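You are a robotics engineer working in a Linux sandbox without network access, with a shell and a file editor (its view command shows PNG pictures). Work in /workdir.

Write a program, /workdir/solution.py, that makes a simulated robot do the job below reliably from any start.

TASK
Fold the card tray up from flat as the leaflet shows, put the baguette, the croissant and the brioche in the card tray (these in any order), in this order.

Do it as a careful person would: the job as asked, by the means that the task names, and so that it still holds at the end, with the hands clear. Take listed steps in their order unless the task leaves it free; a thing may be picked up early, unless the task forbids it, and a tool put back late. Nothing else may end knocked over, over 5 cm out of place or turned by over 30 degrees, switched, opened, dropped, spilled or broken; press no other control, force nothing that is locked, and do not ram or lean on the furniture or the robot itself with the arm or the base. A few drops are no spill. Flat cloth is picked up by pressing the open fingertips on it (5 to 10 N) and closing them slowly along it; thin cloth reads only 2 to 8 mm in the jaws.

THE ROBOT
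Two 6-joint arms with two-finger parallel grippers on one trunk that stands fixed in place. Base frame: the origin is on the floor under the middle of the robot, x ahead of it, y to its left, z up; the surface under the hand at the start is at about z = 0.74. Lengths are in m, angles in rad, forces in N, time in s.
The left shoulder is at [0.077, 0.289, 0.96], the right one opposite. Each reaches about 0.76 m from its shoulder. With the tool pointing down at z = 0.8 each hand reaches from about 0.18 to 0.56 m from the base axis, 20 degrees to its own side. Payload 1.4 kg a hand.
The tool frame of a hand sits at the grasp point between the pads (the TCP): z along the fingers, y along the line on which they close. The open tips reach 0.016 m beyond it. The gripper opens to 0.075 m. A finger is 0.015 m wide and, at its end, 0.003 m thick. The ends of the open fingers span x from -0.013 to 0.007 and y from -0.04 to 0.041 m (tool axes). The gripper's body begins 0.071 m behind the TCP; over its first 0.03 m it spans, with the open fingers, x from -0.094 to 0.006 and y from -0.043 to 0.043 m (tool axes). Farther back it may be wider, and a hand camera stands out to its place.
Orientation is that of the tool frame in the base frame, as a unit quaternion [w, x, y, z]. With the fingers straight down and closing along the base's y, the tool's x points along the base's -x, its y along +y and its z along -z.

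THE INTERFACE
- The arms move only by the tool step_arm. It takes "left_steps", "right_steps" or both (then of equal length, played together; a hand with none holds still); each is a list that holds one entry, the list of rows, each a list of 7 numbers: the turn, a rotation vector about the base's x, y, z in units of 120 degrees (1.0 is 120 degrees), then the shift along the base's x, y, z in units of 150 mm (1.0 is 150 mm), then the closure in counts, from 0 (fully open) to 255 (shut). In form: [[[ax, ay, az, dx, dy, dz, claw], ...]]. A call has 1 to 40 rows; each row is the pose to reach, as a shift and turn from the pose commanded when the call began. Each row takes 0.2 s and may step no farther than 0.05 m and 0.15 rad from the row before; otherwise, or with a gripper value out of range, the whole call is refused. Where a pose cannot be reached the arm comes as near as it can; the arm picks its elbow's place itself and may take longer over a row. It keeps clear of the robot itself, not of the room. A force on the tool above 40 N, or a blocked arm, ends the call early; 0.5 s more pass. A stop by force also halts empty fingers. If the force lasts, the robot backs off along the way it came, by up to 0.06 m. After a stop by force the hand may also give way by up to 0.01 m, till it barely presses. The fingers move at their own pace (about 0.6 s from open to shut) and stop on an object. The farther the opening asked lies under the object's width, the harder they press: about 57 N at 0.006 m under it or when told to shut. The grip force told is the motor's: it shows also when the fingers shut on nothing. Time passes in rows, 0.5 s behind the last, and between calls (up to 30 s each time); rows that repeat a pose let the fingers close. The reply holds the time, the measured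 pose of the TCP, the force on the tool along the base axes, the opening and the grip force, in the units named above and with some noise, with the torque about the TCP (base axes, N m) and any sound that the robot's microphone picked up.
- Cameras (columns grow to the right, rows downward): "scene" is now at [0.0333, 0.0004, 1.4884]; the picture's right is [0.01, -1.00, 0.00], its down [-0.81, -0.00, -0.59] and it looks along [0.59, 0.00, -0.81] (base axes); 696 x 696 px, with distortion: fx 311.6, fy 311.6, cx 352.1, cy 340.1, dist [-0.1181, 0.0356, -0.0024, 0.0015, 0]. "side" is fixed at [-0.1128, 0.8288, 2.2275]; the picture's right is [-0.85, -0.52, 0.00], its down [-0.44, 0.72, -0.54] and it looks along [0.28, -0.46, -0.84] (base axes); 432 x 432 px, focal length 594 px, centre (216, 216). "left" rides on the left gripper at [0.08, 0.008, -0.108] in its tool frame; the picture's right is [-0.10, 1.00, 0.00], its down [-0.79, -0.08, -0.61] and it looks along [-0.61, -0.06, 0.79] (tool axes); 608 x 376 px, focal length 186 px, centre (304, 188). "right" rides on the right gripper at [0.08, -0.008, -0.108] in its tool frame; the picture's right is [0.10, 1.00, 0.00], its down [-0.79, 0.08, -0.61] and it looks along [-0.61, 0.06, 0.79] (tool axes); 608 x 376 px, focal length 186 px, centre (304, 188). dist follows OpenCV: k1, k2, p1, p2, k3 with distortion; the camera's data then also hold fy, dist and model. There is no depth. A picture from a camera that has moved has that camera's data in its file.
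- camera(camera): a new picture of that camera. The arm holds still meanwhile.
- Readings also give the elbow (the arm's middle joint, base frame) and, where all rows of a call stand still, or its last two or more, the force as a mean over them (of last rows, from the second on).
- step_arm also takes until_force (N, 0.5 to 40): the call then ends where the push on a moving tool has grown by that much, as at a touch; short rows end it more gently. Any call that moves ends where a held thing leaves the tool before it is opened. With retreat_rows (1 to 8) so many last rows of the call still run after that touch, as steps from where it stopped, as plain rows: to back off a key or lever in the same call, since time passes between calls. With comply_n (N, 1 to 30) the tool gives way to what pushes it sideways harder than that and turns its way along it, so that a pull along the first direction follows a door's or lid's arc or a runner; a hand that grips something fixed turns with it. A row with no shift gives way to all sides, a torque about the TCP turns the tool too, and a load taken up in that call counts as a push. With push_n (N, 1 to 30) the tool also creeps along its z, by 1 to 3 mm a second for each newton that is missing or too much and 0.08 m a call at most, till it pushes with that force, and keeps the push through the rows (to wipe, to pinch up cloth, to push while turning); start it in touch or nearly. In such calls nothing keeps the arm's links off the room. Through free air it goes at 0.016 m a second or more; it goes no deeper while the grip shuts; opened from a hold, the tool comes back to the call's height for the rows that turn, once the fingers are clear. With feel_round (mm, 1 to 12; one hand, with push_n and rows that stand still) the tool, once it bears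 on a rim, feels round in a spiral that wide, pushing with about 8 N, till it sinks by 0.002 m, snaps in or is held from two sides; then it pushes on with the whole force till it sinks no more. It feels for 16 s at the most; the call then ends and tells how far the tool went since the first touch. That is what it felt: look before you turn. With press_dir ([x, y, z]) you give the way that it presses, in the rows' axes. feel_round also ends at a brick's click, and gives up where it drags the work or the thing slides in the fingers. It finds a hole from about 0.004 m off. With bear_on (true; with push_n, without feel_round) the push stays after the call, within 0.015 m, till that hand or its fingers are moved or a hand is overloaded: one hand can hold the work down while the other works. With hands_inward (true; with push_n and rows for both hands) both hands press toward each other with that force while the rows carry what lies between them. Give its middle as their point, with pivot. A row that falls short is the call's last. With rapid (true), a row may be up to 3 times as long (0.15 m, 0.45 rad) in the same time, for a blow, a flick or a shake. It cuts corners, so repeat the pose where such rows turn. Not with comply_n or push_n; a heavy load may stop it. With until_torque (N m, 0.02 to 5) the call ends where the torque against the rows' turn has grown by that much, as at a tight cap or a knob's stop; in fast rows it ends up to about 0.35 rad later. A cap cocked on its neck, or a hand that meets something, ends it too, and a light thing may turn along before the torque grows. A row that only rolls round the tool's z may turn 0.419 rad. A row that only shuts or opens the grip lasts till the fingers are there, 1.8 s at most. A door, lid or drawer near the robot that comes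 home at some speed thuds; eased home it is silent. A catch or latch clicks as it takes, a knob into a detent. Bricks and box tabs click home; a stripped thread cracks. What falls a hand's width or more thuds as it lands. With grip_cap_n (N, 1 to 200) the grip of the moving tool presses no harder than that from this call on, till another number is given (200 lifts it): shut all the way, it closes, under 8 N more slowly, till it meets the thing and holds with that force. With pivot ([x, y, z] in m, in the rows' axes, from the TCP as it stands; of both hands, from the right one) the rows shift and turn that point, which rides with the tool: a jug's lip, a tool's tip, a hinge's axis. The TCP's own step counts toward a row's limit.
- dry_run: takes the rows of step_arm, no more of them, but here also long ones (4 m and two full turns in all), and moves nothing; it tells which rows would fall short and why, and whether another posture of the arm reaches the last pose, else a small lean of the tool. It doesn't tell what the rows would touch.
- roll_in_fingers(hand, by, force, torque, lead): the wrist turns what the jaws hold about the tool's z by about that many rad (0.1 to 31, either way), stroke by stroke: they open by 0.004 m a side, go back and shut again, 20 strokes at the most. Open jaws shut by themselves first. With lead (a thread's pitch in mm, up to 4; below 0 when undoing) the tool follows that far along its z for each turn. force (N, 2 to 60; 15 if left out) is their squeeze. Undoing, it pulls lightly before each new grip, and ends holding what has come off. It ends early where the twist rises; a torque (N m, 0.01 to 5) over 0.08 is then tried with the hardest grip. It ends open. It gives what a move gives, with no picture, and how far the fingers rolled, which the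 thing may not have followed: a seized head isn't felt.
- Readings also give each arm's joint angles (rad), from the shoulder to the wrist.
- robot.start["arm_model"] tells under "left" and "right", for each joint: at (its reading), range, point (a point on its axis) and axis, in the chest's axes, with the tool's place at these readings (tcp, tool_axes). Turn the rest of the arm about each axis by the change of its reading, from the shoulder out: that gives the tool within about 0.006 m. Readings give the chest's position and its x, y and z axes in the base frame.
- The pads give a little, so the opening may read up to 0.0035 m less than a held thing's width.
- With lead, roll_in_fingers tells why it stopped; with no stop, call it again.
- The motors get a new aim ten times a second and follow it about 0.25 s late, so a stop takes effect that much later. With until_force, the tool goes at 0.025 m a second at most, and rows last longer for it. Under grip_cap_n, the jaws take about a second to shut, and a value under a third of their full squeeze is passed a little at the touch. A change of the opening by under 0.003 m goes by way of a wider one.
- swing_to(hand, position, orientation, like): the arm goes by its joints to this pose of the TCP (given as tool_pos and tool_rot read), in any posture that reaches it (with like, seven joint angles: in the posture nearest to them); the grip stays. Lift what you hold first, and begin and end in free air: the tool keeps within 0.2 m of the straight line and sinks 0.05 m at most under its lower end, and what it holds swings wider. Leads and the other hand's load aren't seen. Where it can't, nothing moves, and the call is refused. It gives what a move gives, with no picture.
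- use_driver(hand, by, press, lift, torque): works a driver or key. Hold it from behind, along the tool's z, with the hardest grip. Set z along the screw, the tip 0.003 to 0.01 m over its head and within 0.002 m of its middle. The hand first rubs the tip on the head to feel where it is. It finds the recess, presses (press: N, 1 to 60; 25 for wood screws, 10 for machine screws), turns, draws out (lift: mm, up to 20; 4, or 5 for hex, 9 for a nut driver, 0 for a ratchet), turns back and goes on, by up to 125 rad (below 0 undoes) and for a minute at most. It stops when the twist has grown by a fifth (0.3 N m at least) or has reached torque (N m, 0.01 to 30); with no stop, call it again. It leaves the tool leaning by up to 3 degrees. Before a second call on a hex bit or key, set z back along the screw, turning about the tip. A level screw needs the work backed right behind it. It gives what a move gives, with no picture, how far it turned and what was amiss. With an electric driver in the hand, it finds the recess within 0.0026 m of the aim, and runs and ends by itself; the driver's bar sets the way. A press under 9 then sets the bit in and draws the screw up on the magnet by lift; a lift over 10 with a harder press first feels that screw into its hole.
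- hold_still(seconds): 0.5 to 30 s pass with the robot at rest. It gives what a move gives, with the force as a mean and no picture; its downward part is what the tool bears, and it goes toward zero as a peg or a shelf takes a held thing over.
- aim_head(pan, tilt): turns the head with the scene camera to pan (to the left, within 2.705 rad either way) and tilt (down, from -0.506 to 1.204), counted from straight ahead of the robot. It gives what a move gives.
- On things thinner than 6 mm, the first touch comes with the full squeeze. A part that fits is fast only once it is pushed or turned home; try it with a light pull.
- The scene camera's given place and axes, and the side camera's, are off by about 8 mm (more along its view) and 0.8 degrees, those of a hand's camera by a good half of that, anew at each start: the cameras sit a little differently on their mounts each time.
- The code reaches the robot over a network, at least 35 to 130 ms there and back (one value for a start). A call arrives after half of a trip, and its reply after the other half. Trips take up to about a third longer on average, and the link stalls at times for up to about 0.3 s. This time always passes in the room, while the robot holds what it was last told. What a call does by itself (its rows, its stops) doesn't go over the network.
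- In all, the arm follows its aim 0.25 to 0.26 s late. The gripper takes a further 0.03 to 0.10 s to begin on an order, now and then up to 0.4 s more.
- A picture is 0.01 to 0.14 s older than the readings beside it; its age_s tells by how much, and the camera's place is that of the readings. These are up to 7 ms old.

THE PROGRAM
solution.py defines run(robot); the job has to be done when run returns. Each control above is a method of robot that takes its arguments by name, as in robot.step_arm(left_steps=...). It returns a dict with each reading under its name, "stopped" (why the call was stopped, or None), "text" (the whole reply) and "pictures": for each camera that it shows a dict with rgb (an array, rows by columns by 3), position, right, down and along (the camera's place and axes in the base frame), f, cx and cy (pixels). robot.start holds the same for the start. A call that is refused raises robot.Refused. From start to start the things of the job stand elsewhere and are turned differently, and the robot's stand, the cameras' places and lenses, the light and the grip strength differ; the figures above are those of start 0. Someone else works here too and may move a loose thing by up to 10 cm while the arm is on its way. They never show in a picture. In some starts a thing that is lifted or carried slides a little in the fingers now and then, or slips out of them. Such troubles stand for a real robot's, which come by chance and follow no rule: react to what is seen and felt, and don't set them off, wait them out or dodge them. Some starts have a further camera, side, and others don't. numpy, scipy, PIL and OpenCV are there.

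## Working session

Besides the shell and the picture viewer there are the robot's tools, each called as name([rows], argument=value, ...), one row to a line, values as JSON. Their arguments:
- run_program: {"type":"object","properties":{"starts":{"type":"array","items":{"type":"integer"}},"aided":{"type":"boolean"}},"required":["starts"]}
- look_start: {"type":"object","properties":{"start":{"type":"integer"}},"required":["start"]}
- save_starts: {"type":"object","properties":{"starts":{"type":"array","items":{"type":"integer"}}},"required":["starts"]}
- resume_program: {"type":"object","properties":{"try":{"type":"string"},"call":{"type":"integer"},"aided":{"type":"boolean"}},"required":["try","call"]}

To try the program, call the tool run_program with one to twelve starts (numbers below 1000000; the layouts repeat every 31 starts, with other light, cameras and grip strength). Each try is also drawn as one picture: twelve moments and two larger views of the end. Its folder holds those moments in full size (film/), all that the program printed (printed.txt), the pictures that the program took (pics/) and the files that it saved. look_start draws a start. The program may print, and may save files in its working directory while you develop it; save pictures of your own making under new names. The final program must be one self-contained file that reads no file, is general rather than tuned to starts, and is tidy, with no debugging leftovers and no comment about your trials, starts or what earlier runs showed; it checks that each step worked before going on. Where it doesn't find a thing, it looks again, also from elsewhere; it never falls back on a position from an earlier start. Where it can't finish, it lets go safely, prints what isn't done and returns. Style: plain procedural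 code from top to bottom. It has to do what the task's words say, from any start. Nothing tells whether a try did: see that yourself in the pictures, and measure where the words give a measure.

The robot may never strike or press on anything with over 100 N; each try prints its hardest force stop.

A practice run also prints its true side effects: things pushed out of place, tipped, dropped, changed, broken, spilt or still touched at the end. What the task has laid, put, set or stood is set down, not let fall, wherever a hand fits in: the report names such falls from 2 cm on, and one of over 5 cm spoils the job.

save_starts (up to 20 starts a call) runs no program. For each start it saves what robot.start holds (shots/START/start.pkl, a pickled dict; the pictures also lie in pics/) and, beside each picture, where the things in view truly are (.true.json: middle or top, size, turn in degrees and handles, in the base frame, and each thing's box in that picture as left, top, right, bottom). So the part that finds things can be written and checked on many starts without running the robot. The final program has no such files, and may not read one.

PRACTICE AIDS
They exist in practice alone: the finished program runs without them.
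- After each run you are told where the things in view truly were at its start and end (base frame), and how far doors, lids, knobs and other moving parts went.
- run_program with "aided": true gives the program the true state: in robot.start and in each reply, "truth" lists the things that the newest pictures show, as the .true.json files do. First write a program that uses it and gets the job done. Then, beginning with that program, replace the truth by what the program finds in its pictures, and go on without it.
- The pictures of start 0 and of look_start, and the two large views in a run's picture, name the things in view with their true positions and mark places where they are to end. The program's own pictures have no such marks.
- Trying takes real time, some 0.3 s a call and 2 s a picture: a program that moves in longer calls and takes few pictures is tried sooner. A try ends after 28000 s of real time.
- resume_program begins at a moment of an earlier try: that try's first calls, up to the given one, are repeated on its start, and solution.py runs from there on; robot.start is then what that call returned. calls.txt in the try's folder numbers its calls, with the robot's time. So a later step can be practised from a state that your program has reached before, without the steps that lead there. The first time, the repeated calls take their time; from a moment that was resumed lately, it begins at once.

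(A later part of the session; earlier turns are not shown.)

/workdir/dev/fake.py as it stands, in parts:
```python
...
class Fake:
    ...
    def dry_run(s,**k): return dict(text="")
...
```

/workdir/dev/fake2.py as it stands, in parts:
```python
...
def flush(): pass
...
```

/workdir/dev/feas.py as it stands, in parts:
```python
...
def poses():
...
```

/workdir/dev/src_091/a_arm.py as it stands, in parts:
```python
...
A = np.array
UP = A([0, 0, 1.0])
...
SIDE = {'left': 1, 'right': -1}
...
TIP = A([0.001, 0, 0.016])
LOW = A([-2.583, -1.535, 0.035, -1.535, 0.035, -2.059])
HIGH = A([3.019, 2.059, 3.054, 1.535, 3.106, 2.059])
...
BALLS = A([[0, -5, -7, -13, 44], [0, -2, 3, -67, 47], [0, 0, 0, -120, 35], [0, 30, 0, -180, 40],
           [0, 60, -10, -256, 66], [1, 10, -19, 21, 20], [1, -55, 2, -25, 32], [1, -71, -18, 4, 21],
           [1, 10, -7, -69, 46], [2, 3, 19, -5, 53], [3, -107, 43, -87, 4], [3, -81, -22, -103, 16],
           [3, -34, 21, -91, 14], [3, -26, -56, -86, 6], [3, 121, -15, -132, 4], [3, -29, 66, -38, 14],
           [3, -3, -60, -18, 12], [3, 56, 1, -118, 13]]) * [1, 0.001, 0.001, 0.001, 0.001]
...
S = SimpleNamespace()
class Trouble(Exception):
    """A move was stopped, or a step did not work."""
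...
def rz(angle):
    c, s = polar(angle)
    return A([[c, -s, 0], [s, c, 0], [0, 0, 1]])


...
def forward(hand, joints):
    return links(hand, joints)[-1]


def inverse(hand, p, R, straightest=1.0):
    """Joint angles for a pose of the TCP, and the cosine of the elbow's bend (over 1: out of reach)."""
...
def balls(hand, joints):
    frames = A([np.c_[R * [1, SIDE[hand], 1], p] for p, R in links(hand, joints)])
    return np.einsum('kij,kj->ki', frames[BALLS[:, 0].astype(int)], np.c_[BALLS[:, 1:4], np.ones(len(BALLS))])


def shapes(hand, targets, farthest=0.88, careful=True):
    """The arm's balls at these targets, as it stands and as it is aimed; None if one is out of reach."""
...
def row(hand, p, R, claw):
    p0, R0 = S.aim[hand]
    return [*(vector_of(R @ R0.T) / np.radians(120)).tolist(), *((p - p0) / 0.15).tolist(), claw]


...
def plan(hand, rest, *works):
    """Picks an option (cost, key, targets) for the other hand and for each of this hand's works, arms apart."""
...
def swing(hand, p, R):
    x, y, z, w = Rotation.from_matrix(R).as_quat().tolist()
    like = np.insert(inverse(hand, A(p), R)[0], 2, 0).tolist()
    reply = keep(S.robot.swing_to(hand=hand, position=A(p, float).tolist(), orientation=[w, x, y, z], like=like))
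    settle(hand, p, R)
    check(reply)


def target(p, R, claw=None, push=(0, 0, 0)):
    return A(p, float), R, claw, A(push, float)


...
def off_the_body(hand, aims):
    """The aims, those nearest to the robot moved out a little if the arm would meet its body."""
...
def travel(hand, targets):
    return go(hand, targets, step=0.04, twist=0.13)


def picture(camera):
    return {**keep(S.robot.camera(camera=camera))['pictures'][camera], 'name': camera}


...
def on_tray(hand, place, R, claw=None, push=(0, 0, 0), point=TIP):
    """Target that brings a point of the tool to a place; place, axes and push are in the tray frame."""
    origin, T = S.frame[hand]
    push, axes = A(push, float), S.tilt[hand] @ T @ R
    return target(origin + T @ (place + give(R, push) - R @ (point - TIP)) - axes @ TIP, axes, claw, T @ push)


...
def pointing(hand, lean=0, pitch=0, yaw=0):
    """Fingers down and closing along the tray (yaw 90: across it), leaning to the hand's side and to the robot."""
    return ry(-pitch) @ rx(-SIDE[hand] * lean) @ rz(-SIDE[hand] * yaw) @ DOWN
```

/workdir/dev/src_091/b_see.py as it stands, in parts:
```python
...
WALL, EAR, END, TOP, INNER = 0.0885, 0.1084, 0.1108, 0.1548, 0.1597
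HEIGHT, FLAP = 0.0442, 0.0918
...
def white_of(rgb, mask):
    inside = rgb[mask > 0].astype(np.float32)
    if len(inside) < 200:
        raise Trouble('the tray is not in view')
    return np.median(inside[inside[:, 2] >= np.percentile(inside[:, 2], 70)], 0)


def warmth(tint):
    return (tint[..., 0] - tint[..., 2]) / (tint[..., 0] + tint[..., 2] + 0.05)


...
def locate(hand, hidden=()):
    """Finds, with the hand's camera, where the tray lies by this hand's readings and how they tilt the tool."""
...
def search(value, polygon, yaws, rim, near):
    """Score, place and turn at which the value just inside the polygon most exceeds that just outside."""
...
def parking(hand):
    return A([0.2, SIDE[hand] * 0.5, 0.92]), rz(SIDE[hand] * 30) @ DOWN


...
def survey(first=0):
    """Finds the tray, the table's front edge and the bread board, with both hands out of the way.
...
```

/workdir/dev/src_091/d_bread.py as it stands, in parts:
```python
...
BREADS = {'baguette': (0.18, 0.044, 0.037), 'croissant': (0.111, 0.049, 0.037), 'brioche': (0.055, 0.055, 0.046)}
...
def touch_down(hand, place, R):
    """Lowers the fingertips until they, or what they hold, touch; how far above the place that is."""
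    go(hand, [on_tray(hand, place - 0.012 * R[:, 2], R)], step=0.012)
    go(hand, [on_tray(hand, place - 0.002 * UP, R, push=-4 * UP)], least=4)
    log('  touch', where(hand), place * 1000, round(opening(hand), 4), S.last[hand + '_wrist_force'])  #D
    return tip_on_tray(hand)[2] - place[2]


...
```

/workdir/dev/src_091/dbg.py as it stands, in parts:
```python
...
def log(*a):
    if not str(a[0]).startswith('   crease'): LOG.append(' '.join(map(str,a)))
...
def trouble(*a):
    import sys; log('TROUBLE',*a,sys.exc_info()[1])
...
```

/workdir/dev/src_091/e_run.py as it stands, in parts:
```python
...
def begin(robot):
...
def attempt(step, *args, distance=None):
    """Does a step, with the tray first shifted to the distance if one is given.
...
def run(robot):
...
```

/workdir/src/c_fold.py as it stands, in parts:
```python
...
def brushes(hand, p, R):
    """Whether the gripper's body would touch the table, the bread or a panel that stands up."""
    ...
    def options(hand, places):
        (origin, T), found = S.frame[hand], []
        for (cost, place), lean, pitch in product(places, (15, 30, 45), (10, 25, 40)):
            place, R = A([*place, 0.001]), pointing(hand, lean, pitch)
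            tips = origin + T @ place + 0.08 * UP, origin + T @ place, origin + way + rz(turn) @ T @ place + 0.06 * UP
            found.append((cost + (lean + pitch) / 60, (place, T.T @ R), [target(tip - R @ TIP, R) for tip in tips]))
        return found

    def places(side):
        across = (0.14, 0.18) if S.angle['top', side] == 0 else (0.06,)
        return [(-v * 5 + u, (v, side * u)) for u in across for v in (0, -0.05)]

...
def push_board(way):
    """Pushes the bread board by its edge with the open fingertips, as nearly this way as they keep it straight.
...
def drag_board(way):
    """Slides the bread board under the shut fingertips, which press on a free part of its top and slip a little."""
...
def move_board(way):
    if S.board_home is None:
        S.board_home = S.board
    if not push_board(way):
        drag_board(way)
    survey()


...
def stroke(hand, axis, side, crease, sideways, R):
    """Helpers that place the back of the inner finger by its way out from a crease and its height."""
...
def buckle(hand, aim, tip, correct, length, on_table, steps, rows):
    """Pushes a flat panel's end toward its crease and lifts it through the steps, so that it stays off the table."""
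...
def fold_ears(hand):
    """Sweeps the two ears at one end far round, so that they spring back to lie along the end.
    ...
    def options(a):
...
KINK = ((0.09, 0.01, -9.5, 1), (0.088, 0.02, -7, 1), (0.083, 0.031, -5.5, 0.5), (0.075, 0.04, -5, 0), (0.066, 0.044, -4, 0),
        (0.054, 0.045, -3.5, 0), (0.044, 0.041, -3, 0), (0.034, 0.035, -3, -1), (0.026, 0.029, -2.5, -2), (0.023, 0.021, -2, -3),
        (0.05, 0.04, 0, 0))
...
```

View /workdir/dev/w21.png

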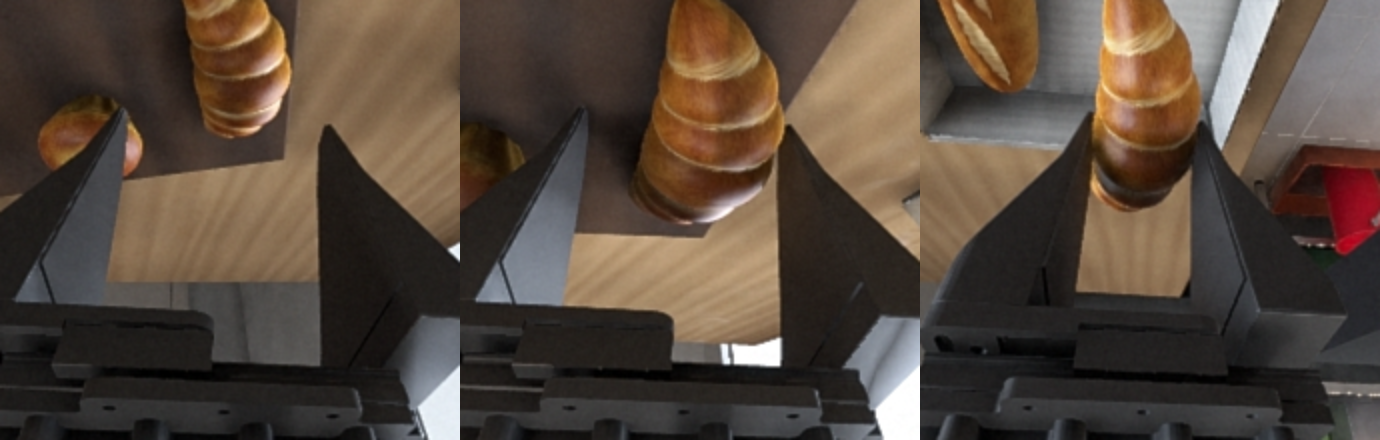

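```bash
cd /workdir; cat > /tmp/e1.py <<'E'
import sys; sys.path.insert(0,'dev'); from ed import Ed
with Ed('a_arm.py') as e:
    e.r('from itertools import product\n','import re\nfrom itertools import product\n')
    e.r('''def tip_jacobian(''','''def in_range(joints):
    return np.clip(joints, LOW + 0.015, HIGH - 0.015)


def tip_jacobian(''')
    e.r('forward(hand, aim + S.wound[hand]), claw)','forward(hand, in_range(aim + S.wound[hand])), claw)')
    e.fn('off_the_body','''def off_the_body(hand, aims):
    """The aims, moved out a little where the arm would meet the robot's body."""
    room = A([(balls(hand, inverse(hand, p, R)[0])[:, 0] - BALLS[:, 4]).min() for p, R, _, _ in aims])
    near = sorted(k for k in np.argsort(room)[:40] if room[k] < (0.22 if aims[k][0][2] < 0.87 else 0.1))
    for _ in range(8 if near else 0):
        rows = [row(hand, aims[k][0] - [0.004, 0, 0], *aims[k][1:3]) for k in near]
        short = re.search(r"row (\\d+): [^;]*body; short by ([\\d.]+)", S.robot.dry_run(**{hand + '_steps': [rows]})['text'])
        if not short:
            break
        worst = near[int(short[1]) - 1]
        log('  nudge', hand, worst, len(aims), round(room[worst], 3), short[2])  #D
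        for k in near:
            if abs(k - worst) < 3 or room[k] < room[worst] + 0.005:
                aims[k][0][0] += np.clip(float(short[2]) - 0.002, 0.003, 0.01)
    return aims
''')
with Ed('b_see.py') as e:
    e.fn('white_of','''def white_of(c, mask):
    """The colour of the card in this picture. The pale cuts in a loaf are left out."""
    inside = c['rgb'][mask > 0].astype(np.float32)
    if len(inside) < 200:
        raise Trouble('the tray is not in view')
    if S.loading and c['name'] == 'scene':
        inside = inside[warmth(inside) < np.percentile(warmth(inside), 25) + 0.1]
    return np.median(inside[inside[:, 2] >= np.percentile(inside[:, 2], 70)], 0)
''')
    e.r("white_of(c['rgb'], silhouette","white_of(c, silhouette")
with Ed('c_fold.py') as e:
    e.r('''            tips = origin + T @ place + 0.08 * UP, origin + T @ place, origin + way + rz(turn) @ T @ place + 0.06 * UP
''','''            start, end = origin + T @ place, origin + way + rz(turn) @ T @ place
            pulled = end + 0.018 * (end - start) / max(np.linalg.norm(end - start), 0.004) - 0.01 * UP
            tips = start + 0.08 * UP, start, pulled, end + 0.06 * UP
''')
    e.fn('move_board','''def move_board(way):
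    """Slides the bread board by its edge or by its top; after trouble with the one, by the other."""
    if S.board_home is None:
        S.board_home = S.board
    by_edge, S.by_edge = S.by_edge, not S.by_edge
    if not (by_edge and push_board(way)):
        drag_board(way)
    S.by_edge = by_edge
    survey()
''')
    e.r('A([(lean, first, 90), (lean, pitch, yaw)])','A([(lean, first, -90), (lean, pitch, yaw)])')
    e.r('''    sides = [a for a in (1, -1) if S.angle['ear', a, b] < 70]
''','''    def tray_moved(a, poses):
        origin = S.frame[hand][0]
        travel(hand, [on_tray(hand, A([a * 0.04, b * 0.17, 0.09]), pointing(hand, *poses[1]), 255)])
        locate(hand)
        return np.linalg.norm((S.frame[hand][0] - origin)[:2]) > 0.012

    S.standing.discard(('ears', b))
    sides = [a for a in (1, -1) if S.angle['ear', a, b] < 70]
''')
    e.r('''        travel(hand, [on_tray(hand, A([a * 0.04, b * 0.17, 0.09]), pointing(hand, *poses[1]), 255)])
        locate(hand)
        S.unsure.add(('ear', a, b))
        for _ in range(3):
''','''        log('  poses', poses.tolist())  #D
        tray_moved(a, poses)
        S.unsure.add(('ear', a, b))
        for _ in range(3):
''')
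    e.r('''            if far_round:
                break
        else:
            raise Trouble('an ear does not go round')
''','''            S.angle['ear', a, b] = 68 if far_round else 10
            if not tray_moved(a, poses) and far_round:
                break
        else:
            raise Trouble('an ear does not go round')
''')
    e.r('''    b = SIDE[hand]
    scoops, rolls = [], []
''','''    b = SIDE[hand]
    if min(S.angle['ear', 1, b], S.angle['ear', -1, b]) < 70:
        fold_ears(hand)
        survey()
    scoops, rolls = [], []
''')
    e.r('''    for _ in range(4 if S.angle['outer', b] == 0 else 0):
        S.clicks, S.angle['top', b] = 0, 45
        buckle(hand, aim, tip, correct, FLAP, True, KINK, 4)
''','''    for lean in (4, 8, 0, 6) if S.angle['outer', b] == 0 else ():
        S.clicks, S.angle['top', b] = 0, 45
        buckle(hand, *stroke(hand, 1, b, END, 0.005, pointing(hand, lean, scoop)), FLAP, True, KINK, 4)
''')
    e.r('''        raise Trouble('an end flap does not come up')
''','''        for a in (1, -1):
            S.angle['ear', a, b] = 68
            S.unsure.add(('ear', a, b))
        raise Trouble('an end flap does not come up; an ear may lie on it')
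''')
    e.r("aim, tip, correct = stroke(hand, 1, b, END, 0.005, pointing(hand, 0, scoop))","aim, tip, _ = stroke(hand, 1, b, END, 0.005, pointing(hand, 0, scoop))")
with Ed('d_bread.py') as e:
    e.r('def touch_down(hand, place, R):','def touch_down(hand, place, R, press=4):')
    e.r("R, push=-4 * UP)], least=4)\n    log('  touch'","R, push=-press * UP)], least=4)\n    log('  touch'")
    e.r("if touch_down(hand, place, R) < 0.014:","if touch_down(hand, place, R, 1.5) < 0.015:")
with Ed('e_run.py') as e:
    e.r("S.tray, S.board_home, S.missing = np.zeros(3), False, None, None, list(BREADS)\n","S.tray, S.missing = np.zeros(3), False, None, list(BREADS)\n    S.board_home, S.by_edge = None, True\n")
    e.r("swing(hand, p + way, R)","swing(hand, *forward(hand, in_range(inverse(hand, p + way, R, 0.945)[0])))")
    e.fn('run','''def run(robot):
    begin(robot)
    undone = []
    try:
        attempt(park_hands)
        attempt(first_look)
        least = S.edge + S.bias[0] + 0.04
        x = max(0.385, least)
        attempt(fold_wall, -1, distance=(max(0.375, least), 0.007, 0.01))
        attempt(fold_wall, 1, distance=(x, 0.008, 0.022))
        for step, hand in ((fold_ears, 'left'), (fold_ears, 'right'), (fold_end, 'right'), (fold_end, 'left')):
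            attempt(step, hand, distance=(x, 0.014, 0.025))
    except Trouble as error:
        undone.append('the tray is not folded (%s)' % error)
    for step in (clear_up, return_board, load, return_board) if S.loading else ():
        try:
            attempt(step)
        except Trouble as error:
            print('Trouble: %s' % error)
    undone += ['the %s was not seen in the tray' % name for name in S.missing]
    if S.board_home is not None and np.linalg.norm(S.board_home[0] - S.board[0]) > 0.04:
        undone.append('the bread board is not back in its place')
    flush()  #D
    print('Not done: ' + '; '.join(undone) if undone else 'Done: the tray is folded and the breads are in it.')
''')
    e.r("        attempt(park_hands)\n","        for hand in SIDE:\n            swing(hand, *parking(hand))\n")
    e.r("    except Trouble as error:\n        undone.append('the tray","    except (Trouble, robot.Refused) as error:\n        undone.append('the tray")
    e.r('''            print('Trouble: %s' % error)
''','''            print('Trouble: %s' % error)
''')
    e.r('''            trouble(step.__name__)  #D
''','''            trouble(step.__name__); flush()  #D
''')
E
python3 /tmp/e1.py && ./b.sh && sed -i 's/\[l\[:60\] for l in LOG if l.startswith((.TROUBLE.,.push.))\]/[l[:60] for l in LOG if l.startswith(("TROUBLE","push"))],[l[8:] for l in LOG if l.startswith("  poses")][1::2]/' dev/fake2.py && (python3 dev/fake2.py 3 7 23 5 11 & python3 dev/head.py 091_start21 091_start23 091_start17; wait)
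```

```text
3 Not done: the tray is not folded (the two hands cannot both reach the tray); the baguette was not seen in the tray; the croissant was not seen in the tray; the brioche was not seen in the tray
   edge 0.26 [0.38 0.14] ['1.44', '0.86', '1.11', '-0.15', '0.22', '1.11', '1.11', '1.11', '1.11'] 162 307 ['TROUBLE fold_ears the two hands cannot both reach the tray', 'TROUBLE fold_ears the two hands cannot both reach the tray', 'TROUBLE fold_ears the two hands cannot both reach the tray', 'TROUBLE fold_ears the two hands cannot both reach the tray', 'TROUBLE fold_ears the two hands cannot both reach the tray', 'TROUBLE fold_ears the two hands cannot both reach the tray'] ['[[0, 15, -90], [0, 10, 0]]']
7 Not done: the tray is not folded (the two hands cannot both reach the tray); the baguette was not seen in the tray; the croissant was not seen in the tray; the brioche was not seen in the tray
   edge 0.31 [0.38 0.16] ['1.86', '0.87', '1.11', '-0.15', '0.22', '1.11', '1.11', '1.11', '1.11'] 160 305 ['TROUBLE fold_ears the two hands cannot both reach the tray', 'TROUBLE fold_ears the two hands cannot both reach the tray', 'TROUBLE fold_ears the two hands cannot both reach the tray', 'TROUBLE fold_ears the two hands cannot both reach the tray', 'TROUBLE fold_ears the two hands cannot both reach the tray', 'TROUBLE fold_ears the two hands cannot both reach the tray'] ['[[0, 15, -90], [0, 10, 0]]']
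23 Not done: the tray is not folded (the two hands cannot both reach the tray); the baguette was not seen in the tray; the croissant was not seen in the tray; the brioche was not seen in the tray; the bread board is not back in its place
   edge 0.34 [0.38 0.16] ['1.4', '0.9', '-0.15', '0.22', '1.11', '1.11', '1.11', '1.11'] 158 302 ['push left 37 [ 0.   -0.14] [array([ 0.0058, -0.1929, -0.001 ', 'TROUBLE fold_ears the two hands cannot both reach the tray', 'TROUBLE fold_ears the two hands cannot both reach the tray', 'TROUBLE fold_ears the two hands cannot both reach the tray', 'TROUBLE fold_ears the two hands cannot both reach the tray', 'TROUBLE fold_ears the two hands cannot both reach the tray', 'TROUBLE fold_ears the two hands cannot both reach the tray'] ['[[0, 15, -90], [0, 10, 0]]']
5 Not done: the tray is not folded (the two hands cannot both reach the tray); the baguette was not seen in the tray; the croissant was not seen in the tray; the brioche was not seen in the tray
   edge 0.36 [0.39 0.11] ['1.11', '1.63', '-0.15', '0.22', '1.11', '1.11', '1.11', '1.11'] 151 283 ['TROUBLE fold_ears the two hands cannot both reach the tray', 'TROUBLE fold_ears the two hands cannot both reach the tray', 'TROUBLE fold_ears the two hands cannot both reach the tray', 'TROUBLE fold_ears the two hands cannot both reach the tray', 'TROUBLE fold_ears the two hands cannot both reach the tray', 'TROUBLE fold_ears the two hands cannot both reach the tray'] ['[[0, 15, -90], [0, 10, 0]]']
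11 Not done: the tray is not folded (the two hands cannot both reach the tray); the baguette was not seen in the tray; the croissant was not seen in the tray; the brioche was not seen in the tray
   edge 0.19 [0.38 0.14] ['1.11', '0.86', '1.11', '-0.15', '0.22', '1.11', '1.11', '1.11', '1.11'] 161 304 ['TROUBLE fold_ears the two hands cannot both reach the tray', 'TROUBLE fold_ears the two hands cannot both reach the tray', 'TROUBLE fold_ears the two hands cannot both reach the tray', 'TROUBLE fold_ears the two hands cannot both reach the tray', 'TROUBLE fold_ears the two hands cannot both reach the tray', 'TROUBLE fold_ears the two hands cannot both reach the tray'] ['[[0, 15, -90], [0, 10, 0]]']
091_start21
   0 [0, 1] 0.7 -0.1 [[9, -1], [-8, 9], [-2, 5]]
   1 [7, 1] 0.4 -0.5 []
   2 [7, 2] 0.9 -0.3 []
   4 [8, 2] -0.1 -0.3 []
   6 [8, -1] 0.5 -0.3 []
   9 [8, -4] 0.5 -0. []
   12 [6, -2] 0.3 -0.2 [[19, -1], [7, 6], [11, -2]]
   12 [7, -4] 0.6 -0.2 [[19, -1], [7, 6], [11, -2]]
   12 [8, -4] 0.6 -0.2 [[11, 2], [7, 9], [13, -2]]
   12 [8, -4] 0.6 -0.1 [[8, 4], [8, -11], [11, -2]]
   12 [7, -4] 0.3 -0.2 [[8, 3], [3, 12], [15, 0]]
091_start23
   0 [3, 3] -0.6 0.2 [[-9, 5], [-10, -1], [-5, 1]]
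   0 [-17, 5] -0.6 0. []
   0 [-17, -7] -1.1 0. []
   1 [-17, -7] -1.4 0. []
   2 [-11, 6] -0.4 0. []
   4 [-15, -7] -0.1 -0. []
   6 [-15, 5] -1.1 0.1 []
   9 [-14, -2] -0.4 0.1 []
   12 [-16, 0] -1.4 0.3 [[-28, 17], [-27, 6], [-26, 10]]
   12 [-18, -1] -1.3 0.4 [[-28, 17], [-27, 6], [-26, 8]]
   12 [-11, -2] -0.7 0.6 [[-26, 17], [-27, 6], [-26, 8]]
   12 [-11, -2] -0.7 0.6 [[-23, 10], [-26, -2], [-25, 5]]
   12 [-11, -3] -1.4 0.6 [[-26, 10], [-18, -21], [-25, 5]]
   12 [-10, -2] -0.9 0.5 [[-23, 10], [-4, -21], [-7, -1]]
   12 [-11, -3] -1.1 0.3 [[-17, -13], [-5, -21], [-7, -1]]
091_start17
   0 [-1, 0] -0.4 0. [[-15, 0], [-13, 11], [-9, 1]]
   FAIL 2
   FAIL 3
   1 [-11, 2] -0.8 0.4 []
   2 [-10, 1] -0.7 0.3 []
   4 [-6, 1] -0.2 0.3 []
   6 [-7, 1] -0.5 0.4 []
   9 [-7, -2] -0.5 0.5 []
   12 [-8, -2] -1.2 -0.3 [[-25, 5], [-20, 16], [-19, 6]]
   12 [-9, 0] -0.2 -0.1 [[-25, 5], [-20, 16], [-19, 6]]
   12 [-8, 0] -0.3 -0.1 [[-25, 5], [-15, 12], [-19, 6]]
   12 [-9, 0] -0.3 -0.2 [[-12, -3], [-15, 9], [-17, 5]]
   12 [-9, 0] -0.3 -0.2 [[-12, -3], [-15, 9], [-5, 0]]
```

```bash
cd /workdir; cat > /tmp/e1.py <<'E'
import sys; sys.path.insert(0,'dev'); from ed import Ed
with Ed('c_fold.py') as e:
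    e.r('''            pairs = [((lean + pitch) / 60 + yaw / 100 + (15 - first) / 15, A([(lean, first, -90), (lean, pitch, yaw)]))
                     for lean, pitch, yaw in last for first in (15, 8, 0)]
''','''            pairs = [((lean + pitch) / 60 + yaw / 100 + (15 - first) / 15 + (across > 0),
                      A([(lean, first, across), (lean, pitch, yaw)]))
                     for (lean, pitch, yaw), first, across in product(last, (15, 8, 0), (-90, 90))]
''')
E
python3 /tmp/e1.py && ./b.sh && (python3 dev/fake2.py 3 7 23 0 1 & python3 dev/fake2.py 5 11 27 4 15; wait)
```

```text
5 Trouble: the two hands cannot both reach the tray
Done: the tray is folded and the breads are in it.
   edge 0.36 [0.4  0.11] ['1.11', '1.63', '-0.15', '0.22', '1.22', '0.21', '0.21'] 251 483 ['TROUBLE clear_up the two hands cannot both reach the tray', 'TROUBLE clear_up the two hands cannot both reach the tray', 'TROUBLE clear_up the two hands cannot both reach the tray', 'TROUBLE clear_up the two hands cannot both reach the tray', 'TROUBLE clear_up the two hands cannot both reach the tray', 'TROUBLE clear_up the two hands cannot both reach the tray', 'push on top right -1.796507094676281 [-0.2019 -0.0114  0.   ', 'push right 27 [0.177 0.01 ] [array([-0.0185, -0.3986, -0.001'] ['[[0, 15, -90], [0, 10, 0]]', '[[0, 15, 90], [0, 10, 0]]']
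3 Trouble: the two hands cannot both reach the tray
Done: the tray is folded and the breads are in it.
   edge 0.26 [0.38 0.14] ['1.44', '0.86', '1.11', '-0.15', '0.22', '1.3', '0.21', '0.21'] 246 464 ['TROUBLE clear_up the two hands cannot both reach the tray', 'TROUBLE clear_up the two hands cannot both reach the tray', 'TROUBLE clear_up the two hands cannot both reach the tray', 'TROUBLE clear_up the two hands cannot both reach the tray', 'TROUBLE clear_up the two hands cannot both reach the tray', 'TROUBLE clear_up the two hands cannot both reach the tray'] ['[[0, 15, -90], [0, 10, 0]]', '[[15, 15, 90], [15, 0, 0]]']
7 Trouble: the two hands cannot both reach the tray
Done: the tray is folded and the breads are in it.
   edge 0.31 [0.38 0.16] ['1.86', '0.87', '1.11', '-0.15', '0.22', '1.55', '0.21', '0.21'] 244 462 ['TROUBLE clear_up the two hands cannot both reach the tray', 'TROUBLE clear_up the two hands cannot both reach the tray', 'TROUBLE clear_up the two hands cannot both reach the tray', 'TROUBLE clear_up the two hands cannot both reach the tray', 'TROUBLE clear_up the two hands cannot both reach the tray', 'TROUBLE clear_up the two hands cannot both reach the tray'] ['[[0, 15, -90], [0, 10, 0]]', '[[15, 15, 90], [15, 0, 0]]']
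11 Done: the tray is folded and the breads are in it.
   edge 0.19 [0.38 0.05] ['1.11', '0.86', '1.11', '-0.15', '0.22', '1.3', '0.21', '0.21'] 228 465 [] ['[[0, 15, -90], [0, 10, 0]]', '[[15, 15, 90], [15, 0, 0]]']
23 Trouble: the two hands cannot both reach the tray
Done: the tray is folded and the breads are in it.
   edge 0.34 [0.38 0.16] ['1.4', '0.9', '-0.15', '0.22', '1.8', '0.21', '0.21'] 249 473 ['push left 37 [ 0.   -0.14] [array([ 0.0058, -0.1929, -0.001 ', 'TROUBLE clear_up the two hands cannot both reach the tray', 'TROUBLE clear_up the two hands cannot both reach the tray', 'TROUBLE clear_up the two hands cannot both reach the tray', 'TROUBLE clear_up the two hands cannot both reach the tray', 'TROUBLE clear_up the two hands cannot both reach the tray', 'TROUBLE clear_up the two hands cannot both reach the tray', 'push right 5 [0.   0.14] [array([ 0.0962, -0.5062, -0.001 ])'] ['[[0, 15, -90], [0, 10, 0]]', '[[30, 15, 90], [30, 0, 0]]']
27 Done: the tray is folded and the breads are in it.
   edge 0.36 [0.47 0.3 ] ['1.11', '1.66', '-0.15', '0.22', '1.3', '0.21', '0.21'] 243 504 ['push on top right -0.8409181489642588 [ 0.0353 -0.2626  0.  ', 'push right 27 [0.   0.24] [array([ 0.0629, -0.7008, -0.001 ]'] ['[[0, 15, -90], [0, 10, 0]]', '[[15, 15, 90], [15, 0, 0]]']
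0 Trouble: the two hands cannot both reach the tray
Not done: the brioche was not seen in the tray
   edge 0.25 [0.38 0.16] ['1.11', '0.87', '1.11', '-0.15', '0.22', '1.55', '0.21', '0.21'] 228 428 ['TROUBLE clear_up the two hands cannot both reach the tray', 'TROUBLE clear_up the two hands cannot both reach the tray', 'TROUBLE clear_up the two hands cannot both reach the tray', 'TROUBLE clear_up the two hands cannot both reach the tray', 'TROUBLE clear_up the two hands cannot both reach the tray', 'TROUBLE clear_up the two hands cannot both reach the tray'] ['[[0, 15, -90], [0, 10, 0]]', '[[15, 15, 90], [15, 0, 0]]']
4 Trouble: the two hands cannot both reach the tray
Done: the tray is folded and the breads are in it.
   edge 0.31 [0.38 0.15] ['1.4', '0.86', '1.11', '-0.15', '0.22', '1.3', '0.21', '0.21'] 258 490 ['push right 5 [ 0.   -0.05] [array([-0.0126, -0.2453, -0.001 ', 'TROUBLE clear_up the two hands cannot both reach the tray', 'TROUBLE clear_up the two hands cannot both reach the tray', 'TROUBLE clear_up the two hands cannot both reach the tray', 'TROUBLE clear_up the two hands cannot both reach the tray', 'TROUBLE clear_up the two hands cannot both reach the tray', 'TROUBLE clear_up the two hands cannot both reach the tray', 'push right 17 [0.   0.05] [array([ 0.1555, -0.5151, -0.001 ]'] ['[[0, 15, -90], [0, 10, 0]]', '[[15, 15, 90], [15, 0, 0]]']
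1 Done: the tray is folded and the breads are in it.
   edge 0.24 [0.38 0.03] ['1.11', '0.83', '1.11', '-0.15', '0.22', '1.3', '0.21', '0.21'] 228 459 [] ['[[0, 15, -90], [0, 10, 0]]', '[[15, 15, 90], [15, 0, 0]]']
15 Done: the tray is folded and the breads are in it.
   edge 0.30 [0.41 0.03] ['1.4', '0.83', '1.11', '-0.15', '0.22', '1.3', '0.21', '0.21'] 227 465 [] ['[[0, 15, -90], [0, 10, 0]]', '[[15, 15, 90], [15, 0, 0]]']
```

```bash
cd /workdir; cat > /tmp/e1.py <<'E'
import sys; sys.path.insert(0,'dev'); from ed import Ed
with Ed('c_fold.py') as e:
    e.r('''(15 - first) / 15 + (across > 0),''','''abs(20 - first) / 15 + (across > 0),''')
    e.r('product(last, (15, 8, 0), (-90, 90))]','product(last, (20, 15, 8, 0), (-90, 90))]')
    e.r('''            found.append((cost + (lean + pitch) / 60, (place, T.T @ R), [target(tip - R @ TIP, R) for tip in tips]))
''','''            if not brushes(hand, start - R @ TIP, R):
                found.append((cost + (lean + pitch) / 60, (place, T.T @ R), [target(tip - R @ TIP, R) for tip in tips]))
''')
    e.r("plan('left', options('right', places(-1)), options('left', places(1)))))","plan('left', options('right', places(-1)), options('left', places(1)), careful=False)))")
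    e.r("                 if shapes(hand, targets) is not None]","                 if shapes(hand, targets, careful=False) is not None]")
with Ed('a_arm.py') as e:
    e.r('def plan(hand, rest, *works):','def plan(hand, rest, *works, careful=True):')
    e.r('shapes(arm, targets)) for cost','shapes(arm, targets, careful=careful)) for cost')
E
python3 /tmp/e1.py && ./b.sh && (python3 dev/fake2.py 3 7 23 0 1 & python3 dev/fake2.py 5 11 27 4 15; wait)
```

```text
3 Done: the tray is folded and the breads are in it.
   edge 0.26 [0.38 0.05] ['1.19', '0.86', '1.11', '-0.15', '0.22', '1.55', '0.21', '0.21'] 229 469 [] ['[[0, 20, -90], [0, 10, 0]]', '[[30, 20, 90], [30, 0, 0]]']
5 Done: the tray is folded and the breads are in it.
   edge 0.36 [0.47 0.03] ['1.11', '1.63', '-0.15', '0.22', '1.3', '0.21', '0.21', '1.7'] 236 492 ['push on top right -1.7965070946762802 [-0.2019 -0.0114  0.  ', 'push right 27 [0.177 0.01 ] [array([-0.0885, -0.3186, -0.001'] ['[[0, 20, -90], [0, 10, 0]]', '[[15, 20, 90], [15, 0, 0]]']
7 Done: the tray is folded and the breads are in it.
   edge 0.31 [0.42 0.06] ['1.86', '0.87', '1.11', '-0.15', '0.22', '1.8', '0.21', '0.21', '2.22'] 229 472 [] ['[[0, 20, -90], [0, 10, 0]]', '[[30, 20, 90], [30, 0, 0]]']
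11 Done: the tray is folded and the breads are in it.
   edge 0.19 [0.38 0.05] ['1.11', '0.86', '1.11', '-0.15', '0.22', '1.63', '0.21', '0.21'] 228 465 [] ['[[0, 20, -90], [0, 10, 0]]', '[[15, 15, 90], [15, 0, 0]]']
23 Done: the tray is folded and the breads are in it.
   edge 0.34 [0.45 0.22] ['1.4', '0.9', '-0.15', '0.22', '2.13', '0.21', '0.21'] 232 474 ['push left 37 [ 0.   -0.14] [array([ 0.0058, -0.1929, -0.001 ', 'push right 5 [0.   0.14] [array([ 0.0262, -0.5712, -0.001 ])'] ['[[0, 20, -90], [0, 10, 0]]', '[[30, 15, 90], [30, 0, 0]]']
27 Done: the tray is folded and the breads are in it.
   edge 0.36 [0.47 0.3 ] ['1.11', '1.66', '-0.15', '0.22', '1.3', '0.21', '0.21'] 243 505 ['push on top right -0.8409181489642588 [ 0.0353 -0.2626  0.  ', 'push right 27 [0.   0.24] [array([ 0.0629, -0.7008, -0.001 ]'] ['[[0, 20, -90], [0, 10, 0]]', '[[15, 20, 90], [15, 0, 0]]']
0 Not done: the brioche was not seen in the tray
   edge 0.25 [0.38 0.06] ['1.11', '0.87', '1.11', '-0.15', '0.22', '1.88', '0.21', '0.21'] 211 430 [] ['[[0, 20, -90], [0, 10, 0]]', '[[15, 15, 90], [15, 0, 0]]']
4 Done: the tray is folded and the breads are in it.
   edge 0.31 [0.42 0.13] ['1.4', '0.86', '1.11', '-0.15', '0.22', '1.55', '0.21', '0.21', '1.59'] 244 506 ['push right 5 [ 0.   -0.05] [array([-0.0126, -0.2453, -0.001 ', 'push right 17 [0.   0.05] [array([ 0.1218, -0.5051, -0.001 ]'] ['[[0, 20, -90], [0, 10, 0]]', '[[30, 20, 90], [30, 0, 0]]']
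1 Done: the tray is folded and the breads are in it.
   edge 0.24 [0.38 0.03] ['1.11', '0.83', '1.11', '-0.15', '0.22', '1.3', '0.21', '0.21'] 228 459 [] ['[[0, 20, -90], [0, 10, 0]]', '[[15, 20, 90], [15, 0, 0]]']
15 Done: the tray is folded and the breads are in it.
   edge 0.30 [0.41 0.03] ['1.4', '0.83', '1.11', '-0.15', '0.22', '1.3', '0.21', '0.21', '2.94'] 229 471 [] ['[[0, 20, -90], [0, 10, 0]]', '[[15, 20, 90], [15, 0, 0]]']
```

```bash
cd /workdir; cat > /tmp/e1.py <<'E'
import sys; sys.path.insert(0,'dev'); from ed import Ed
with Ed('c_fold.py') as e:
    e.r('''            pairs = [((lean + pitch) / 60 + yaw / 100 + abs(20 - first) / 15 + (across > 0),
                      A([(lean, first, across), (lean, pitch, yaw)]))
                     for (lean, pitch, yaw), first, across in product(last, (20, 15, 8, 0), (-90, 90))]
''','''            firsts = (0, (20, -90)), (0.3, (15, -90)), (1, (15, 90)), (1.5, (8, 90)), (2, (0, 90))
            pairs = [(cost + (lean + pitch) / 60 + yaw / 100, A([(lean, *first), (lean, pitch, yaw)]))
                     for (lean, pitch, yaw), (cost, first) in product(last, firsts)]
''')
E
python3 /tmp/e1.py && ./b.sh && python3 dev/fake2.py 3 3 3 3 3 2>&1 | head -2 ; cp -r src dev/src_092
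```

```text
3 Done: the tray is folded and the breads are in it.
   edge 0.26 [0.38 0.05] ['1.19', '0.86', '1.11', '-0.15', '0.22', '1.3', '0.21', '0.21'] 229 469 [] ['[[0, 20, -90], [0, 10, 0]]', '[[15, 15, 90], [15, 0, 0]]']
```

run_program(starts=[3,14,9,15], aided=true)

```text
start 3: the program ran to its end; ended at 828 s after 789 calls; force stops 0; side effects: none; picture: runs/092_start3/film.png
truly, at the start (base frame, m): card tray middle [0.419, 0.308, 0.741], turned -104.0 degrees; baguette middle [0.431, -0.199, 0.77], turned 0.0 degrees; card tray inside top [0.423, 0.307, 0.742], turned -104.0 degrees; croissant middle [0.606, -0.2, 0.771], turned 0.0 degrees; brioche middle [0.516, -0.23, 0.78], turned 0.0 degrees; card tray right wall top middle [0.381, 0.155, 0.741], turned to 0.0 degrees (shut 90.0, open 0.0); card tray right outer wall middle [0.387, 0.179, 0.741], turned to 0.0 degrees (shut 90.0, open 0.0); card tray right inner wall middle [0.376, 0.132, 0.741], turned to 0.0 degrees (shut 90.0, open 0.0); card tray right front ear middle [0.278, 0.19, 0.741], turned to 0.0 degrees (shut 90.0, open 0.0); card tray right back ear middle [0.49, 0.138, 0.741], turned to 0.0 degrees (shut 90.0, open 0.0); card tray front wall middle [0.312, 0.334, 0.741], turned to 0.0 degrees (shut 90.0, open 0.0); card tray back wall middle [0.526, 0.281, 0.741], turned to 0.0 degrees (shut 90.0, open 0.0); card tray left outer wall middle [0.451, 0.437, 0.741], turned to 0.0 degrees (shut 90.0, open 0.0); card tray left wall top middle [0.457, 0.461, 0.741], turned to 0.0 degrees (shut 90.0, open 0.0); card tray left front ear middle [0.349, 0.478, 0.741], turned to 0.0 degrees (shut 90.0, open 0.0); card tray left back ear middle [0.56, 0.426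, 0.741], turned to 0.0 degrees (shut 90.0, open 0.0)
truly, at the end (base frame, m): card tray middle [0.381, 0.068, 0.741], turned -91.0 degrees; baguette middle [0.418, 0.063, 0.76], turned -5.0 degrees; card tray inside top [0.385, 0.068, 0.742], turned -91.0 degrees; croissant middle [0.343, 0.116, 0.761], turned 168.0 degrees; brioche middle [0.34, -0.005, 0.77], turned -12.0 degrees; card tray left front ear middle [0.333, 0.177, 0.764], turned to 89.6 degrees (shut 90.0, open 0.0); card tray left wall top middle [0.383, 0.177, 0.785], turned to 88.7 degrees (shut 90.0, open 0.0); card tray left outer wall middle [0.383, 0.179, 0.763], turned to 89.3 degrees (shut 90.0, open 0.0); card tray left inner wall middle [0.383, 0.174, 0.763], turned to 90.3 degrees (shut 90.0, open 0.0); card tray left back ear middle [0.433, 0.175, 0.764], turned to 89.7 degrees (shut 90.0, open 0.0)
truly, parts that move: card tray right wall top turns from 90 (shut) to 0 (open) degrees: 0 at the start, 0 to 133 on the way, 88 at the end; card tray right outer wall turns from 90 (shut) to 0 (open) degrees: 0 at the start, -0.1 to 90.6 on the way, 89.3 at the end; card tray right inner wall turns from 90 (shut) to 0 (open) degrees: 0 at the start, -6 to 108 on the way, 91.1 at the end; card tray right front ear turns from 90 (shut) to 0 (open) degrees: 0 at the start, -12.1 to 158.5 on the way, 89.6 at the end; card tray right back ear turns from 90 (shut) to 0 (open) degrees: 0 at the start, -16.9 to 166.8 on the way, 89.7 at the end; card tray front wall turns from 90 (shut) to 0 (open) degrees: 0 at the start, 0 to 143.2 on the way, 86.1 at the end; card tray back wall turns from 90 (shut) to 0 (open) degrees: 0 at the start, 0 to 144.9 on the way, 86.9 at the end; card tray left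 outer wall turns from 90 (shut) to 0 (open) degrees: 0 at the start, -3.5 to 90.6 on the way, 89.3 at the end
Done: the tray is folded and the breads are in it.

start 14: the program ran to its end; ended at 694 s after 666 calls; force stops 0; side effects: croissant broken; picture: runs/092_start14/film.png
truly, at the start (base frame, m): card tray middle [0.397, 0.146, 0.741], turned 76.0 degrees; baguette middle [0.459, -0.16, 0.77], turned -107.0 degrees; card tray inside top [0.394, 0.147, 0.742], turned 76.0 degrees; croissant middle [0.408, -0.327, 0.771], turned -107.0 degrees; brioche middle [0.405, -0.233, 0.78], turned -107.0 degrees; wooden bread board middle [0.433, -0.244, 0.746], turned -107.0 degrees; card tray back wall middle [0.29, 0.172, 0.741], turned to -0.0 degrees (shut 90.0, open 0.0); card tray left back ear middle [0.256, 0.028, 0.741], turned to 0.0 degrees (shut 90.0, open 0.0); card tray left outer wall middle [0.366, 0.017, 0.741], turned to 0.0 degrees (shut 90.0, open 0.0); card tray left wall top middle [0.36, -0.007, 0.741], turned to 0.0 degrees (shut 90.0, open 0.0); card tray left inner wall middle [0.354, -0.03, 0.741], turned to 0.0 degrees (shut 90.0, open 0.0); card tray front wall middle [0.505, 0.119, 0.741], turned to 0.0 degrees (shut 90.0, open 0.0); card tray right outer wall middle [0.429, 0.275, 0.741], turned to 0.0 degrees (shut 90.0, open 0.0); card tray left front ear middle [0.468, -0.024, 0.741], turned to 0.0 degrees (shut 90.0, open 0.0); card tray right back ear middle [0.327, 0.315, 0.741], turned to 0.0 degrees (shut 90.0, open 0.0); card tray right wall top middle [0.435, 0.298, 0.741], turned to 0.0 degrees (shut 90.0, open 0.0)
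truly, at the end (base frame, m): card tray middle [0.381, 0.069, 0.741], turned 87.0 degrees; baguette middle [0.422, 0.052, 0.76], turned -4.0 degrees; card tray inside top [0.377, 0.069, 0.742], turned 87.0 degrees; croissant middle [0.348, 0.119, 0.761], turned 10.0 degrees; brioche middle [0.339, 0.0, 0.77], turned -20.0 degrees; card tray right back ear middle [0.336, 0.18, 0.764], turned to 89.6 degrees (shut 90.0, open 0.0); wooden bread board middle [0.431, -0.252, 0.746], turned -108.0 degrees; card tray right wall top middle [0.386, 0.177, 0.785], turned to 87.9 degrees (shut 90.0, open 0.0); card tray right outer wall middle [0.386, 0.179, 0.763], turned to 89.3 degrees (shut 90.0, open 0.0); card tray right inner wall middle [0.386, 0.174, 0.764], turned to 91.1 degrees (shut 90.0, open 0.0); card tray right front ear middle [0.436, 0.175, 0.764], turned to 89.7 degrees (shut 90.0, open 0.0)
truly, parts that move: card tray back wall turns from 90 (shut) to 0 (open) degrees: -0 at the start, -0 to 144.3 on the way, 86.1 at the end; card tray left back ear turns from 90 (shut) to 0 (open) degrees: 0 at the start, -14.3 to 157.2 on the way, 89.6 at the end; card tray left outer wall turns from 90 (shut) to 0 (open) degrees: 0 at the start, 0 to 91.1 on the way, 89.3 at the end; card tray left wall top turns from 90 (shut) to 0 (open) degrees: 0 at the start, 0 to 133.3 on the way, 87.4 at the end; card tray left inner wall turns from 90 (shut) to 0 (open) degrees: 0 at the start, -5.8 to 107.2 on the way, 91.7 at the end; card tray front wall turns from 90 (shut) to 0 (open) degrees: 0 at the start, 0 to 145.3 on the way, 86.4 at the end; card tray right outer wall turns from 90 (shut) to 0 (open) degrees: 0 at the start, -4.5 to 90.6 on the way, 89.3 at the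 end; card tray left front ear turns from 90 (shut) to 0 (open) degrees: 0 at the start, -18.4 to 158.4 on the way, 89.7 at the end
Done: the tray is folded and the breads are in it.

start 9: the program ran to its end; ended at 855 s after 838 calls; force stops 0; side effects: none; picture: runs/092_start9/film.png
truly, at the start (base frame, m): card tray middle [0.427, 0.175, 0.741], turned -96.0 degrees; baguette middle [0.533, -0.173, 0.77], turned -158.0 degrees; card tray inside top [0.431, 0.174, 0.742], turned -96.0 degrees; croissant middle [0.371, -0.238, 0.771], turned -158.0 degrees; brioche middle [0.442, -0.177, 0.78], turned -158.0 degrees; card tray front wall middle [0.317, 0.187, 0.741], turned to 0.0 degrees (shut 90.0, open 0.0); card tray right front ear middle [0.303, 0.04, 0.741], turned to 0.0 degrees (shut 90.0, open 0.0); card tray right outer wall middle [0.413, 0.043, 0.741], turned to 0.0 degrees (shut 90.0, open 0.0); card tray right wall top middle [0.41, 0.019, 0.741], turned to 0.0 degrees (shut 90.0, open 0.0); card tray left front ear middle [0.335, 0.334, 0.741], turned to 0.0 degrees (shut 90.0, open 0.0); card tray left outer wall middle [0.442, 0.307, 0.741], turned to 0.0 degrees (shut 90.0, open 0.0); card tray right inner wall middle [0.407, -0.005, 0.741], turned to 0.0 degrees (shut 90.0, open 0.0); card tray left wall top middle [0.444, 0.331, 0.741], turned to 0.0 degrees (shut 90.0, open 0.0); card tray back wall middle [0.537, 0.163, 0.741], turned to 0.0 degrees (shut 90.0, open 0.0); card tray left inner wall middle [0.447, 0.355, 0.741], turned to 0.0 degrees (shut 90.0, open 0.0); card tray right back ear middle [0.519, 0.016, 0.741], turned to 0.0 degrees (shut 90.0, open 0.0)
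truly, at the end (base frame, m): card tray middle [0.388, 0.086, 0.741], turned -87.0 degrees; baguette middle [0.428, 0.089, 0.76], turned -180.0 degrees; card tray inside top [0.392, 0.087, 0.742], turned -87.0 degrees; croissant middle [0.354, 0.132, 0.761], turned 4.0 degrees; brioche middle [0.356, 0.012, 0.77], turned -62.0 degrees; card tray left front ear middle [0.333, 0.193, 0.764], turned to 89.6 degrees (shut 90.0, open 0.0); card tray left wall top middle [0.383, 0.195, 0.785], turned to 88.8 degrees (shut 90.0, open 0.0); card tray left outer wall middle [0.383, 0.197, 0.763], turned to 89.3 degrees (shut 90.0, open 0.0); card tray left inner wall middle [0.383, 0.192, 0.763], turned to 90.3 degrees (shut 90.0, open 0.0); wooden bread board middle [0.451, -0.206, 0.746], turned -158.0 degrees; card tray left back ear middle [0.433, 0.197, 0.764], turned to 89.6 degrees (shut 90.0, open 0.0)
truly, parts that move: card tray front wall turns from 90 (shut) to 0 (open) degrees: 0 at the start, 0 to 139.3 on the way, 86.1 at the end; card tray right front ear turns from 90 (shut) to 0 (open) degrees: 0 at the start, -3.2 to 157.9 on the way, 89.6 at the end; card tray right outer wall turns from 90 (shut) to 0 (open) degrees: 0 at the start, -0.1 to 90 on the way, 89.3 at the end; card tray right wall top turns from 90 (shut) to 0 (open) degrees: 0 at the start, -0.1 to 131.8 on the way, 90.2 at the end; card tray left front ear turns from 90 (shut) to 0 (open) degrees: 0 at the start, -2.9 to 165.5 on the way, 89.6 at the end; card tray left outer wall turns from 90 (shut) to 0 (open) degrees: 0 at the start, -1.6 to 90.6 on the way, 89.3 at the end; card tray right inner wall turns from 90 (shut) to 0 (open) degrees: 0 at the start, -6.1 to 107.8 on the way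, 88.9 at the end; card tray left wall top turns from 90 (shut) to 0 (open) degrees: 0 at the start, -0.3 to 142.7 on the way, 88.8 at the end
Done: the tray is folded and the breads are in it.

start 15: the program ran to its end; ended at 944 s after 905 calls; force stops 0; side effects: croissant broken; picture: runs/092_start15/film.png
truly, at the start (base frame, m): card tray middle [0.513, 0.246, 0.741], turned 67.0 degrees; baguette middle [0.637, -0.374, 0.77], turned 157.0 degrees; card tray inside top [0.509, 0.247, 0.742], turned 67.0 degrees; croissant middle [0.476, -0.306, 0.771], turned 157.0 degrees; brioche middle [0.57, -0.313, 0.78], turned 157.0 degrees; card tray left back ear middle [0.355, 0.151, 0.741], turned to 0.0 degrees (shut 90.0, open 0.0); card tray left inner wall middle [0.443, 0.078, 0.741], turned to 0.0 degrees (shut 90.0, open 0.0); card tray left wall top middle [0.452, 0.101, 0.741], turned to 0.0 degrees (shut 90.0, open 0.0); card tray left outer wall middle [0.462, 0.123, 0.741], turned to 0.0 degrees (shut 90.0, open 0.0); card tray back wall middle [0.411, 0.288, 0.741], turned to 0.0 degrees (shut 90.0, open 0.0); wooden bread board middle [0.556, -0.34, 0.746], turned 157.0 degrees; card tray left front ear middle [0.557, 0.067, 0.741], turned to 0.0 degrees (shut 90.0, open 0.0)
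truly, at the end (base frame, m): card tray middle [0.411, 0.038, 0.741], turned 91.0 degrees; baguette middle [0.451, 0.048, 0.76], turned 179.0 degrees; card tray inside top [0.407, 0.038, 0.742], turned 91.0 degrees; croissant middle [0.362, 0.089, 0.761], turned 166.0 degrees; brioche middle [0.371, -0.039, 0.77], turned -58.0 degrees; card tray right back ear middle [0.357, 0.146, 0.765], turned to 89.6 degrees (shut 90.0, open 0.0); wooden bread board middle [0.556, -0.34, 0.746], turned 157.0 degrees; card tray right wall top middle [0.408, 0.147, 0.785], turned to 88.5 degrees (shut 90.0, open 0.0); card tray right outer wall middle [0.408, 0.149, 0.763], turned to 89.3 degrees (shut 90.0, open 0.0); card tray right inner wall middle [0.408, 0.144, 0.764], turned to 90.6 degrees (shut 90.0, open 0.0)
truly, parts that move: card tray left back ear turns from 90 (shut) to 0 (open) degrees: 0 at the start, -12.6 to 167.5 on the way, 89.6 at the end; card tray left inner wall turns from 90 (shut) to 0 (open) degrees: 0 at the start, -6 to 105.4 on the way, 87.7 at the end; card tray left wall top turns from 90 (shut) to 0 (open) degrees: 0 at the start, 0 to 141.6 on the way, 91.4 at the end; card tray left outer wall turns from 90 (shut) to 0 (open) degrees: 0 at the start, -0.1 to 90.6 on the way, 89.3 at the end; card tray back wall turns from 90 (shut) to 0 (open) degrees: 0 at the start, -0.3 to 143.4 on the way, 85.4 at the end; card tray left front ear turns from 90 (shut) to 0 (open) degrees: 0 at the start, -19.6 to 165.6 on the way, 89.7 at the end; card tray right back ear turns from 90 (shut) to 0 (open) degrees: 0 at the start, -13.7 to 159.1 on the way, 89.6 at the end; card tray right outer wall turns from 90 (shut) to 0 (open) degrees: 0 at the start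, -3.3 to 89.8 on the way, 89.3 at the end
Done: the tray is folded and the breads are in it.
```

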